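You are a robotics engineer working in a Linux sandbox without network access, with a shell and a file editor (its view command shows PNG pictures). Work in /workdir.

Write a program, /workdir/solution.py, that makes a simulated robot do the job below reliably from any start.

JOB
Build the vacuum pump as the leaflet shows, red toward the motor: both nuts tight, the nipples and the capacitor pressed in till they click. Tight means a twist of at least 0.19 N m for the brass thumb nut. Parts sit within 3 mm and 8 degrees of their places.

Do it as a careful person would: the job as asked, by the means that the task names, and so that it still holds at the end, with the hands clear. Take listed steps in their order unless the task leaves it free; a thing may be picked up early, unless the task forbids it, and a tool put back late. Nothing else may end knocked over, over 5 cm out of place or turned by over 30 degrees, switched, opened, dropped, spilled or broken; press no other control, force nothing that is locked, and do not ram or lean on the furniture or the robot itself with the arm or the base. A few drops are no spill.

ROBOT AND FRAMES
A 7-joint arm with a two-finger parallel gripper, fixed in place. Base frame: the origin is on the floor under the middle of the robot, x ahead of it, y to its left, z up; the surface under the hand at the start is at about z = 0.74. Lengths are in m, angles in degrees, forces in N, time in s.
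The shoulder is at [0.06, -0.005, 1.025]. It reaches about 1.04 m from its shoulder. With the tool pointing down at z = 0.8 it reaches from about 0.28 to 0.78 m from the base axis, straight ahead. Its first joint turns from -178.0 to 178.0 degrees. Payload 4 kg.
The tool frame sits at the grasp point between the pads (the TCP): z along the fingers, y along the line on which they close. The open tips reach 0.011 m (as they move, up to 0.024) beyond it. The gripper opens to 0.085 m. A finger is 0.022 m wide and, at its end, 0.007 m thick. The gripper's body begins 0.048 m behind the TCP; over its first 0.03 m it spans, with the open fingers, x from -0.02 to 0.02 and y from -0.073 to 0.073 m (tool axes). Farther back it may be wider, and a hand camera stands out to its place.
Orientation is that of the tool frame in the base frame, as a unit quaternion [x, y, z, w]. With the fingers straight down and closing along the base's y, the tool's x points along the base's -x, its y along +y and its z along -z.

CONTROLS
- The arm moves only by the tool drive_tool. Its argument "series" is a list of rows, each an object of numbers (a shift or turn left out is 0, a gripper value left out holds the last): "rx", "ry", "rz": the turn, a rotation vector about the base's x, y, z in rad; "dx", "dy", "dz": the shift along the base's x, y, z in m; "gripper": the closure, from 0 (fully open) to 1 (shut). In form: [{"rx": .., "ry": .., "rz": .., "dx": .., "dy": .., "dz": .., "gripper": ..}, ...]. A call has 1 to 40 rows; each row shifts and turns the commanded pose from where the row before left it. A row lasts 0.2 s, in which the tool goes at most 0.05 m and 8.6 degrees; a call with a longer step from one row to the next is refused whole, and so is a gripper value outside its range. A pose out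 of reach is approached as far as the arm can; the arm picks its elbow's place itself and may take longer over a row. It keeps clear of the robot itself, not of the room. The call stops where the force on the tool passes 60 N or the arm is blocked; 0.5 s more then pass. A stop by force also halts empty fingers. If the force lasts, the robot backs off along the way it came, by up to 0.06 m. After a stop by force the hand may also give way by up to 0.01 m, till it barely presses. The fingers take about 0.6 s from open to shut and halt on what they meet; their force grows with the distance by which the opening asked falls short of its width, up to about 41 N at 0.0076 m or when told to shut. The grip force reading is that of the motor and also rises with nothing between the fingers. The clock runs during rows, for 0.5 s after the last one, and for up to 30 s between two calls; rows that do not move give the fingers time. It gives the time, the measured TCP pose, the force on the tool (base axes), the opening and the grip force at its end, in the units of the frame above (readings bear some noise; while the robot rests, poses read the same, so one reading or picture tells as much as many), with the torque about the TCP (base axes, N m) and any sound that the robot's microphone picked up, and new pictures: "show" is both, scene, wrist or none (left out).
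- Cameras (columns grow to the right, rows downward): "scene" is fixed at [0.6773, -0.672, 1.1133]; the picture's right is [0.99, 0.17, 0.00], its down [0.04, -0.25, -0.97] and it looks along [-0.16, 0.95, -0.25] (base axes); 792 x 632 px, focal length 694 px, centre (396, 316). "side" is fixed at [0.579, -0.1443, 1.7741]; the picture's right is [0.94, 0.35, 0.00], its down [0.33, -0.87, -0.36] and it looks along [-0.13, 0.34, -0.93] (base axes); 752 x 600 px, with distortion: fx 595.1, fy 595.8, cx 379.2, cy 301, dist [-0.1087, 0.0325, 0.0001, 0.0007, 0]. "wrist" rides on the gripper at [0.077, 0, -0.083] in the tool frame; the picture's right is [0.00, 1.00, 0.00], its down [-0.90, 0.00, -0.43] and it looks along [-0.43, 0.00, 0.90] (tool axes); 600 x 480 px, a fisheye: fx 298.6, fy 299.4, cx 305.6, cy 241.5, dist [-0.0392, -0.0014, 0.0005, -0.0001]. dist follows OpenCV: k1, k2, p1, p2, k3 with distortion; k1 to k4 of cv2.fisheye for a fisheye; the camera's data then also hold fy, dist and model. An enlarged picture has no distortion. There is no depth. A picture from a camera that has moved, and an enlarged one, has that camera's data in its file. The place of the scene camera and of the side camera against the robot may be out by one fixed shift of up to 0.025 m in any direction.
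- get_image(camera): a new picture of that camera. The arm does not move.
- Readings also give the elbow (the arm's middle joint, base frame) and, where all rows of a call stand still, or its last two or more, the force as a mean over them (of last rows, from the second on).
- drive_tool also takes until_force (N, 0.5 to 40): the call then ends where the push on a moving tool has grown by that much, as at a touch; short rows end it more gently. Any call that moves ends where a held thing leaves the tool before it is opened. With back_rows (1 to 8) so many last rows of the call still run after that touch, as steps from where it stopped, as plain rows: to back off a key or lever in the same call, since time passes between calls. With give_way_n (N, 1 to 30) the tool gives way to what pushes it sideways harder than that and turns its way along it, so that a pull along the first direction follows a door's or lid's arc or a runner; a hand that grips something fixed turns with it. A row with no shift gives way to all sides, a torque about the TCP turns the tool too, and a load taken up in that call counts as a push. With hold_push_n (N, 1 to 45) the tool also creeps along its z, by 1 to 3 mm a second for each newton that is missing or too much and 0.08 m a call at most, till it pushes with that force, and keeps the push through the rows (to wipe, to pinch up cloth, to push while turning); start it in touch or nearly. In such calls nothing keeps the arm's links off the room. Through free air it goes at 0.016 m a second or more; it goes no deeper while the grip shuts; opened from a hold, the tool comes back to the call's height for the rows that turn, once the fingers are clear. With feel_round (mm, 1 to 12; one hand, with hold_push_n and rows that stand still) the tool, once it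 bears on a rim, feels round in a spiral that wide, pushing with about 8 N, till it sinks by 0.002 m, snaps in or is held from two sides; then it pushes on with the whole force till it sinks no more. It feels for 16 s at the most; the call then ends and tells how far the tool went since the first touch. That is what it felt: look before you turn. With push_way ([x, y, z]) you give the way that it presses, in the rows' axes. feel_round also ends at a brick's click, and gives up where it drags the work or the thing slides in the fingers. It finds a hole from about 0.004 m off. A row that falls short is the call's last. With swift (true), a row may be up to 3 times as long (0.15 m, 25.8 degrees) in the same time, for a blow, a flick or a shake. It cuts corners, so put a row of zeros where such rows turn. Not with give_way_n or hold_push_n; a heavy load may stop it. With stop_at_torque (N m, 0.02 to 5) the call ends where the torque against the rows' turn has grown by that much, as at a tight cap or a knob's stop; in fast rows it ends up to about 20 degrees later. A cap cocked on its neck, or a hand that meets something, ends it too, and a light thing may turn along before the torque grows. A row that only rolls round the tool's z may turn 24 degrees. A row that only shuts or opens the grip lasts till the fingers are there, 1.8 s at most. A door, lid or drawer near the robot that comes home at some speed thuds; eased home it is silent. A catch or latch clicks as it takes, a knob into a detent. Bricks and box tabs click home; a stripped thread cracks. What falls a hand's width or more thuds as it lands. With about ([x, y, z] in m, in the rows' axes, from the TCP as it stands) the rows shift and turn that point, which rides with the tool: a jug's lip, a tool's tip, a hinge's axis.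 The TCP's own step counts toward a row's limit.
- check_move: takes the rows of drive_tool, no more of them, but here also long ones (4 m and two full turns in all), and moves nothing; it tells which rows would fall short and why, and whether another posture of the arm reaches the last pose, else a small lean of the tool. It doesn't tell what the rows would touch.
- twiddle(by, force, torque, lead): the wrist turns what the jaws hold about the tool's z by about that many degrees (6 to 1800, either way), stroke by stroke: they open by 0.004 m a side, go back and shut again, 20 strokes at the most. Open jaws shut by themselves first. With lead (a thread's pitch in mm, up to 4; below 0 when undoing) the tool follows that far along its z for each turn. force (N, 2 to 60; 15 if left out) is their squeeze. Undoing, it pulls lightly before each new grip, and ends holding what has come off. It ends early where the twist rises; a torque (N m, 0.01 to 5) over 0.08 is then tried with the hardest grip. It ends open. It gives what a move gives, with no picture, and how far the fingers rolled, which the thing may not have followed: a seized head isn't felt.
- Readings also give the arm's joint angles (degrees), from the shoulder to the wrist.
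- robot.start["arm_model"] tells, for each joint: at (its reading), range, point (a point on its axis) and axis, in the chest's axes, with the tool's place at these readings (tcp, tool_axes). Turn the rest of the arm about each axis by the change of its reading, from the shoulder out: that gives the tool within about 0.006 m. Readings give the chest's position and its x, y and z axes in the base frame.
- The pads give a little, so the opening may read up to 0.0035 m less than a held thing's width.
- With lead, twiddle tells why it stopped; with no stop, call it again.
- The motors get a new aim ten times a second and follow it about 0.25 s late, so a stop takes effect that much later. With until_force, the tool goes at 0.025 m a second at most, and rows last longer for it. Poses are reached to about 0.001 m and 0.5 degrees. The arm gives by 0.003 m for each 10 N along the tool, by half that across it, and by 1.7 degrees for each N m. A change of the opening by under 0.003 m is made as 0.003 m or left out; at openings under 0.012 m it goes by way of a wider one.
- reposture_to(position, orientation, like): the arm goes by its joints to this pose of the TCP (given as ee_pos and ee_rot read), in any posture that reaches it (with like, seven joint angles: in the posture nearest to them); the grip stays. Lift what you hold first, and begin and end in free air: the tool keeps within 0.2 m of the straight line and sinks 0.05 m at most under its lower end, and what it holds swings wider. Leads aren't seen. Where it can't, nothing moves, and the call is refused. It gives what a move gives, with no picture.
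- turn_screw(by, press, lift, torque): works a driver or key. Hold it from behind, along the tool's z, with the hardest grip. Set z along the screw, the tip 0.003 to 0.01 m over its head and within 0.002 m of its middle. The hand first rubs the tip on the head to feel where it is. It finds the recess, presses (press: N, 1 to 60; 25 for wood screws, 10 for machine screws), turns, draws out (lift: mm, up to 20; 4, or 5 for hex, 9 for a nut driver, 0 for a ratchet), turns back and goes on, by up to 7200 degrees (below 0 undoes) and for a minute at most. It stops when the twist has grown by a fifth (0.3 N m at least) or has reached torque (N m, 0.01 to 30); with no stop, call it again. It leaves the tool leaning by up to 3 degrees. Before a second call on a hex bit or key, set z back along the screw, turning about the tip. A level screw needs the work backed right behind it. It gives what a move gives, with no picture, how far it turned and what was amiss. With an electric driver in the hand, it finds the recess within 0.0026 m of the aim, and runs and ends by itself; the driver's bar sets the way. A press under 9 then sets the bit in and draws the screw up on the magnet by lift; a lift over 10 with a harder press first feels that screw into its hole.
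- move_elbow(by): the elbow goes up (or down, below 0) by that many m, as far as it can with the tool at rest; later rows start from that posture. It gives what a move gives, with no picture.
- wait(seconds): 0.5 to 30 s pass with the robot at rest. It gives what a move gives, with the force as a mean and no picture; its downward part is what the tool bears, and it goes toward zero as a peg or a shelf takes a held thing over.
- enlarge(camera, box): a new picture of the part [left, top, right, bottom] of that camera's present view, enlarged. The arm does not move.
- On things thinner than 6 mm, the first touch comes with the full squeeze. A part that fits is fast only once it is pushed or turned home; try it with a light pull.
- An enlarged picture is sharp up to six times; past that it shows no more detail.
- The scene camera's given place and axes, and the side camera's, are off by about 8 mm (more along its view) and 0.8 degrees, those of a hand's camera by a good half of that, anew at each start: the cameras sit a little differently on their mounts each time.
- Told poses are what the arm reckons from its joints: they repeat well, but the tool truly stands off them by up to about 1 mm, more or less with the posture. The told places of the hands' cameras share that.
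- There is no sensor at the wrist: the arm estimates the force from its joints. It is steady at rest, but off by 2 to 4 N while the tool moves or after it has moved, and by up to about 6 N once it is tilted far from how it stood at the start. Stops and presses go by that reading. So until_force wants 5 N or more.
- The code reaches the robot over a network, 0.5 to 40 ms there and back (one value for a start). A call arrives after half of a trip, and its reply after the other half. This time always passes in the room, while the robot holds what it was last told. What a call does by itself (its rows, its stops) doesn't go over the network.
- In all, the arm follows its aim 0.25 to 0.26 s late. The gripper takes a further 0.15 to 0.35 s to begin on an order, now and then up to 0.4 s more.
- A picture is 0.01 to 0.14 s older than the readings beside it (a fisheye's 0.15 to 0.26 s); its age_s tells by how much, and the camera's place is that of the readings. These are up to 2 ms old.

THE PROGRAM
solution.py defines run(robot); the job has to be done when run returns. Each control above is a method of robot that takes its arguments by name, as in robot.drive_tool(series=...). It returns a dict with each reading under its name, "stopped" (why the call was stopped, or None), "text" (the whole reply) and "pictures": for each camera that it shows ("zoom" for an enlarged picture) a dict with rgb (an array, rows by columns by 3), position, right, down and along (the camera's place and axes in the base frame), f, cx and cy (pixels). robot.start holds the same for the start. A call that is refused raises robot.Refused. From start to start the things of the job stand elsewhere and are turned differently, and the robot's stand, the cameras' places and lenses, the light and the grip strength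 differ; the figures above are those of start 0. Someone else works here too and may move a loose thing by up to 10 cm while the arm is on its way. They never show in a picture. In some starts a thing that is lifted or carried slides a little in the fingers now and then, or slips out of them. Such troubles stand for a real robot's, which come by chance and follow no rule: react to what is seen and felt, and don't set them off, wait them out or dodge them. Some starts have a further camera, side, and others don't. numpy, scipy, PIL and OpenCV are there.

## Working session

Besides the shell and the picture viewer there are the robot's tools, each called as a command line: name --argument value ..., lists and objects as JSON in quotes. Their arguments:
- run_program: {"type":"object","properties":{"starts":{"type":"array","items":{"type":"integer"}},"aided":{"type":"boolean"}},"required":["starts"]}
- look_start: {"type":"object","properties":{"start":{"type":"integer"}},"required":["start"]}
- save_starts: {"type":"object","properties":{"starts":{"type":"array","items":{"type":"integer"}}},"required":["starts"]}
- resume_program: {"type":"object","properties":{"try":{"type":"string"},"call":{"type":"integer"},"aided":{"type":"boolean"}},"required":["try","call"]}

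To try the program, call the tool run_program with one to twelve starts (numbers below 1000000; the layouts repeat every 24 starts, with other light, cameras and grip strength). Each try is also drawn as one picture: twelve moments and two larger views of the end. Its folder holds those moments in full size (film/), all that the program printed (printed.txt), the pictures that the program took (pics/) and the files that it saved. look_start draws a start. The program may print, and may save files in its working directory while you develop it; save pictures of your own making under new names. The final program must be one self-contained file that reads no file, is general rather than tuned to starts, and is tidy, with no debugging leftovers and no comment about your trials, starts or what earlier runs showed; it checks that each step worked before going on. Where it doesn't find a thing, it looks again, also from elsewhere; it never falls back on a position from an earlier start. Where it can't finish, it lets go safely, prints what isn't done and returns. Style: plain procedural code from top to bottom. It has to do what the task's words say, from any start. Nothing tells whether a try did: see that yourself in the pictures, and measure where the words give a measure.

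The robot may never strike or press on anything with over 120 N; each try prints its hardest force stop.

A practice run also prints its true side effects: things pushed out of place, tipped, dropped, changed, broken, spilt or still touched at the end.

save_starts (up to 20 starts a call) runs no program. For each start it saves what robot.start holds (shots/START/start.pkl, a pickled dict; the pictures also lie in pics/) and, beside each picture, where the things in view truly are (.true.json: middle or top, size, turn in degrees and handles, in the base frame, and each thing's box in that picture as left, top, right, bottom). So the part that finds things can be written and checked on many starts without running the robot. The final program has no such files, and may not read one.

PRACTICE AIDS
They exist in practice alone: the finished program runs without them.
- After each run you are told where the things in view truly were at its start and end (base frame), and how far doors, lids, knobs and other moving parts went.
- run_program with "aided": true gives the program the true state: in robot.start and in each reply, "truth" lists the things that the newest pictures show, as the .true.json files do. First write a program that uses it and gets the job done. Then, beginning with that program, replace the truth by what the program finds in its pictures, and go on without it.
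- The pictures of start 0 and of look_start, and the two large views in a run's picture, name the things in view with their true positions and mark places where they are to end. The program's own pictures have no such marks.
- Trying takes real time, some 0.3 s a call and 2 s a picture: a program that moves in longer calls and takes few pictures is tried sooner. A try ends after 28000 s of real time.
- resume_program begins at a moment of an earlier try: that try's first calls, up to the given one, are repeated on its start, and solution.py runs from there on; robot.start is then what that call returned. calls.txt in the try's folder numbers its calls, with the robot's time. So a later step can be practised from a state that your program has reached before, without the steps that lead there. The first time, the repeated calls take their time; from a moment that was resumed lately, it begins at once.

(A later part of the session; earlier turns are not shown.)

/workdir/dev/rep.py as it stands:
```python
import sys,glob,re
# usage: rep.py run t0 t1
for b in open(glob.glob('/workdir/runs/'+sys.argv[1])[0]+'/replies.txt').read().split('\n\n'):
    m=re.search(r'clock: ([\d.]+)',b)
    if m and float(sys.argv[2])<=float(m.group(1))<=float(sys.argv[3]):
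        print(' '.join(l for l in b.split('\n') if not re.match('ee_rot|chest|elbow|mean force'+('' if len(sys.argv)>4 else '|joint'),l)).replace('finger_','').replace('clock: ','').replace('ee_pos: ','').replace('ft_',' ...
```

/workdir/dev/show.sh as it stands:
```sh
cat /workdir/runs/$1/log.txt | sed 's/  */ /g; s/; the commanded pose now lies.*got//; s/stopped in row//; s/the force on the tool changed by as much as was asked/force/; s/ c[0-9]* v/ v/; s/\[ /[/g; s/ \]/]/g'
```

View /tmp/w/a.png

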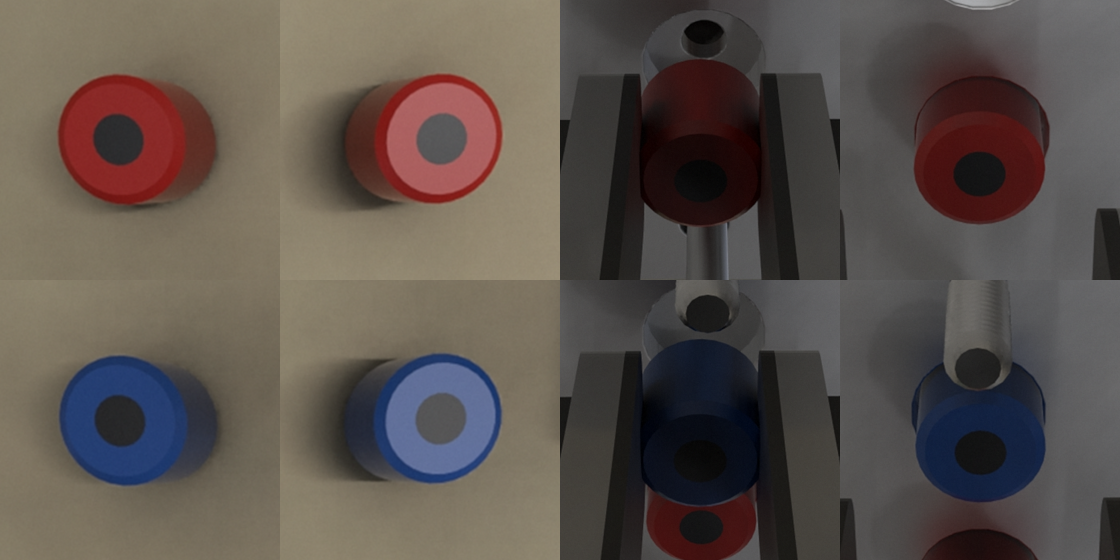

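```bash
cd /workdir && sh dev/show.sh 012_start4 | grep -E 'STEP|down|press|inspect' | cut -c1-150; grep -h -A0 '^stopped' runs/012_start4/replies.txt | sed 's/row [0-9]*/row N/' | cut -c1-260 | sort | uniq -c
```

```text
[81 v24] STEP 0 piston
[117 v29] down [0.3 -0.77 5.13 -0.01 -0.16 0.03] [0.2 2.1 0.6]
[121 v30] inspect 0.9 [-0.11 0.02 6.02 0.04 0.46 0.01]
[121 v30] STEP 1 diaphragm
[161 v35] down [-0.05 0.46 0.88 0.08 0.07 -0.37] [0.3 1.4 2.1]
[164 v36] inspect 0.84 [-0.12 0.66 1.11 0.24 0.43 0.13]
[164 v36] STEP 2 chamber plate
[200 v41] down [0.23 -0.24 0.89 -0.12 -0.1 0.33] [-1.3 1.3 2.6]
[203 v42] inspect 0.92 [0.37 -0.35 1.06 0.07 0.31 0.2]
[203 v42] STEP 3 valve plate
[240 v47] down [0.24 0.45 0.98 -0.05 -0.07 0.02] [0.1 1.3 2.7]
[244 v48] inspect 0.89 [0.27 0.08 0.55 0. 0.16 -0.]
[244 v48] STEP 4 red valve
[267 v53] down [0.22 -0.01 -1.36 0. 0.04 0.07] [-0.5 0.5 1.]
[270 v54] inspect 0.83 [0.04 0.34 -1.55 -0.46 -0.06 0.01]
[270 v54] STEP 5 blue valve
[298 v59] down [-0.08 -0.4 0.16 0.04 0.09 -0.06] [-0.1 1.4 1.]
[301 v60] inspect 0.92 [0.25 -0.13 -0.53 0.06 0.46 0.02]
[301 v60] STEP 6 gasket
[333 v65] down [-0.21 0.1 2.95 0.09 0.01 0.21] [0. 1.3 1.5]
[336 v66] inspect 0.83 [-0.03 -0.11 0.7 0.02 -0.04 -0.14]
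[336 v66] STEP 7 head
[369 v71] down [-0.19 0.26 -0.29 0. -0.3 -0.03] [0.9 1.2 -0.5]
[373 v72] inspect 0.85 [-0.04 0.26 0.33 -0.03 -0.17 -0.06]
[373 v72] STEP 8 collar
[404 v77] down [0.25 -0.21 1.27 -0.03 0.29 0.14] [-0.1 1.4 5.4]
[408 v78] inspect 0.84 [0.42 -0.53 1.25 0.01 0.3 -0.]
[408 v78] STEP 9 collar
[434 v83] down [0.08 0.78 0.99 0.02 -0.24 0.07] [-0.3 2.7 2.9]
[437 v84] inspect 0.88 [0.49 -0.25 1.09 -0.03 0.18 0.]
[437 v84] STEP 10 nut
[462 v89] down [0.03 -0.08 6.65 0.13 -0.02 -0.1] [-1.4 0.6 0.5]
[656 v90] inspect 0.79 [0.02 0.15 1.39 0.11 0.05 0.]
[656 v90] STEP 11 nut
[701 v95] down [0.04 -0.09 6.68 0.08 0.11 -0.03] [-1.3 2.4 2.5]
[887 v96] inspect 0.74 [0.06 -0.05 0.75 -0.13 0.07 -0.]
[887 v96] STEP 12 red nipple
[918 v100] put down [120.26 10.33 1.29 0.27 0.06 152.06] [-0.7 2.1 1.5]
[957 v105] down [-0.21 -0.23 2.08 0.22 0.09 -0.12] [-2.2 -0.2 5.4]
[959 v105] press [-0.04 -0.32 1.08 0.29 -0.38 -0.13] [-6.5 -2.8 24.4] {"joints allow a turn about the tool's z of": [140.0, -290.0], 'heard': 'snap'}
[964 v106] inspect 0.82 [0.13 -0.04 2.31 -0.06 0.19 0.]
[964 v106] STEP 13 blue nipple
[997 v110] put down [119.72 -49.43 0.08 0.04 0.07 122.85] [-2. 2. 4.2]
[1044 v115] down [0.06 -0.01 1.23 0.18 -0.02 0.04] [-1.2 0.5 6.]
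[1046 v115] press [0.07 0.21 -1.38 0.13 -0.28 0.04] [-5.6 -2.8 22.6] {"joints allow a turn about the tool's z of": [270.0, -110.0], 'heard': 'snap'}
[1050 v116] inspect 0.76 [0.11 0.26 2.35 -0.1 0.19 0.]
[1050 v116] STEP 14 capacitor
[1101 v120] put down [119.77 -49.66 1.35 -0.09 0.45 -176.88] [-2.4 0.6 2.6]
[1132 v125] down [0.14 -1.23 8.72 -0.24 -0.04 0.14] [-0.4 3.7 -1.8]
[1135 v125] press [-0.05 -1.54 2.02 -0.65 -0.07 0.14] [-6.5 2.9 22.6] {"joints allow a turn about the tool's z of": [220.0, -200.0], 'heard': 'snap'}
[1139 v126] inspect 0.75 [-0.46 0.24 1.16 -0.62 -0.25 -0.]
      6 --
      5 stopped in row N: the force on the tool changed by as much as was asked; the commanded pose now lies on the row's line, as far along as the tool got 
      2 stopped: the twist at the wrist rose to the torque asked for 
```

```bash
cd /workdir && python3 dev/rep.py '012*' 953 975 | cut -c1-230; python3 dev/rep.py '012*' 1130 1140 | cut -c1-200;  grep -n -E 'reposture' runs/012_start4/calls.txt
```

```text
953.6 [0.5209 0.2863 0.9011] force: [-0.9 1.1 -0.6] torque: [-0.08 -0.08 0.02] gap: 0.016 force: 33.7
955.7 [0.5208 0.2872 0.8935] force: [-0.4 1.9 0.6] torque: [-0.22 0.04 0.05] gap: 0.016 force: 33.3
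957.0 [0.5211 0.2868 0.8846] force: [-2.2 -0.2 5.4] torque: [-0.26 0.27 -0.04] gap: 0.016 force: 33.9
959.0 [0.5211 0.2866 0.8836] force: [-6.5 -2.8 24.4] torque: [-0.33 0.44 0.02] gap: 0.0157 force: 33.3 heard: snap 
961.4 [0.521 0.2865 0.8836] force: [0.0 2.0 0.4] torque: [-0.29 0.18 0.01] gap: 0.0235 force: 0.1
963.0 [0.5207 0.2868 0.9138] force: [-0.1 0.5 0.2] torque: [-0.21 0.12 -0.06] gap: 0.0235 force: 0.0
964.0 [0.5207 0.2867 0.9135] force: [0.0 0.7 0.2] torque: [-0.23 0.13 -0.06] gap: 0.0235 force: 0.0
968.9 [0.5563 -0.1047 0.864] force: [-0.9 2.4 -1.4] torque: [-0.28 -0.27 -0.17] gap: 0.0235 force: 0.1
969.9 [0.5562 -0.1046 0.864] force: [-0.9 2.4 -1.5] torque: [-0.28 -0.27 -0.17] gap: 0.0235 force: 0.2
972.3 [0.5655 0.0357 0.8639] force: [0.8 1.0 1.5] torque: [-0.05 0.02 -0.06] gap: 0.0235 force: 0.1
973.3 [0.5654 0.0358 0.8636] force: [0.4 1.4 1.7] torque: [-0.12 -0.01 -0.09] gap: 0.0235 force: 0.1
974.8 [0.5654 0.0358 0.8637] force: [0.5 1.4 1.7] torque: [-0.12 -0.01 -0.09] gap: 0.0277 force: 0.1
1130.0 [0.5073 0.3729 0.8259] force: [-0.2 2.0 1.3] torque: [-0.29 -0.02 0.15] gap: 0.0249 force: 45.2
1131.7 [0.5069 0.3738 0.8179] force: [-0.4 3.7 -1.8] torque: [-0.15 -0.01 0.11] gap: 0.0249 force: 44.2 stopped in row 6: the force on the tool changed by as much as was asked; the commanded pose now 
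1134.6 [0.5071 0.3737 0.8112] force: [-6.5 2.9 22.6] torque: [-0.46 0.26 -0.01] gap: 0.0249 force: 45.8 heard: snap 
1136.2 [0.5071 0.3739 0.8102] force: [-0.3 2.9 1.7] torque: [-0.48 0.01 0.07] gap: 0.0333 force: 0.1
1137.8 [0.5075 0.3722 0.842] force: [-0.8 1.4 -0.3] torque: [-0.15 0.04 0.01] gap: 0.0333 force: 0.1
1138.9 [0.5075 0.3722 0.8417] force: [-0.9 1.4 -0.1] torque: [-0.16 0.02 0.01] gap: 0.0333 force: 0.0
1:1 7.5 s reposture_to
410:410 949.4 s reposture_to
484:484 1080.0 s reposture_to
```

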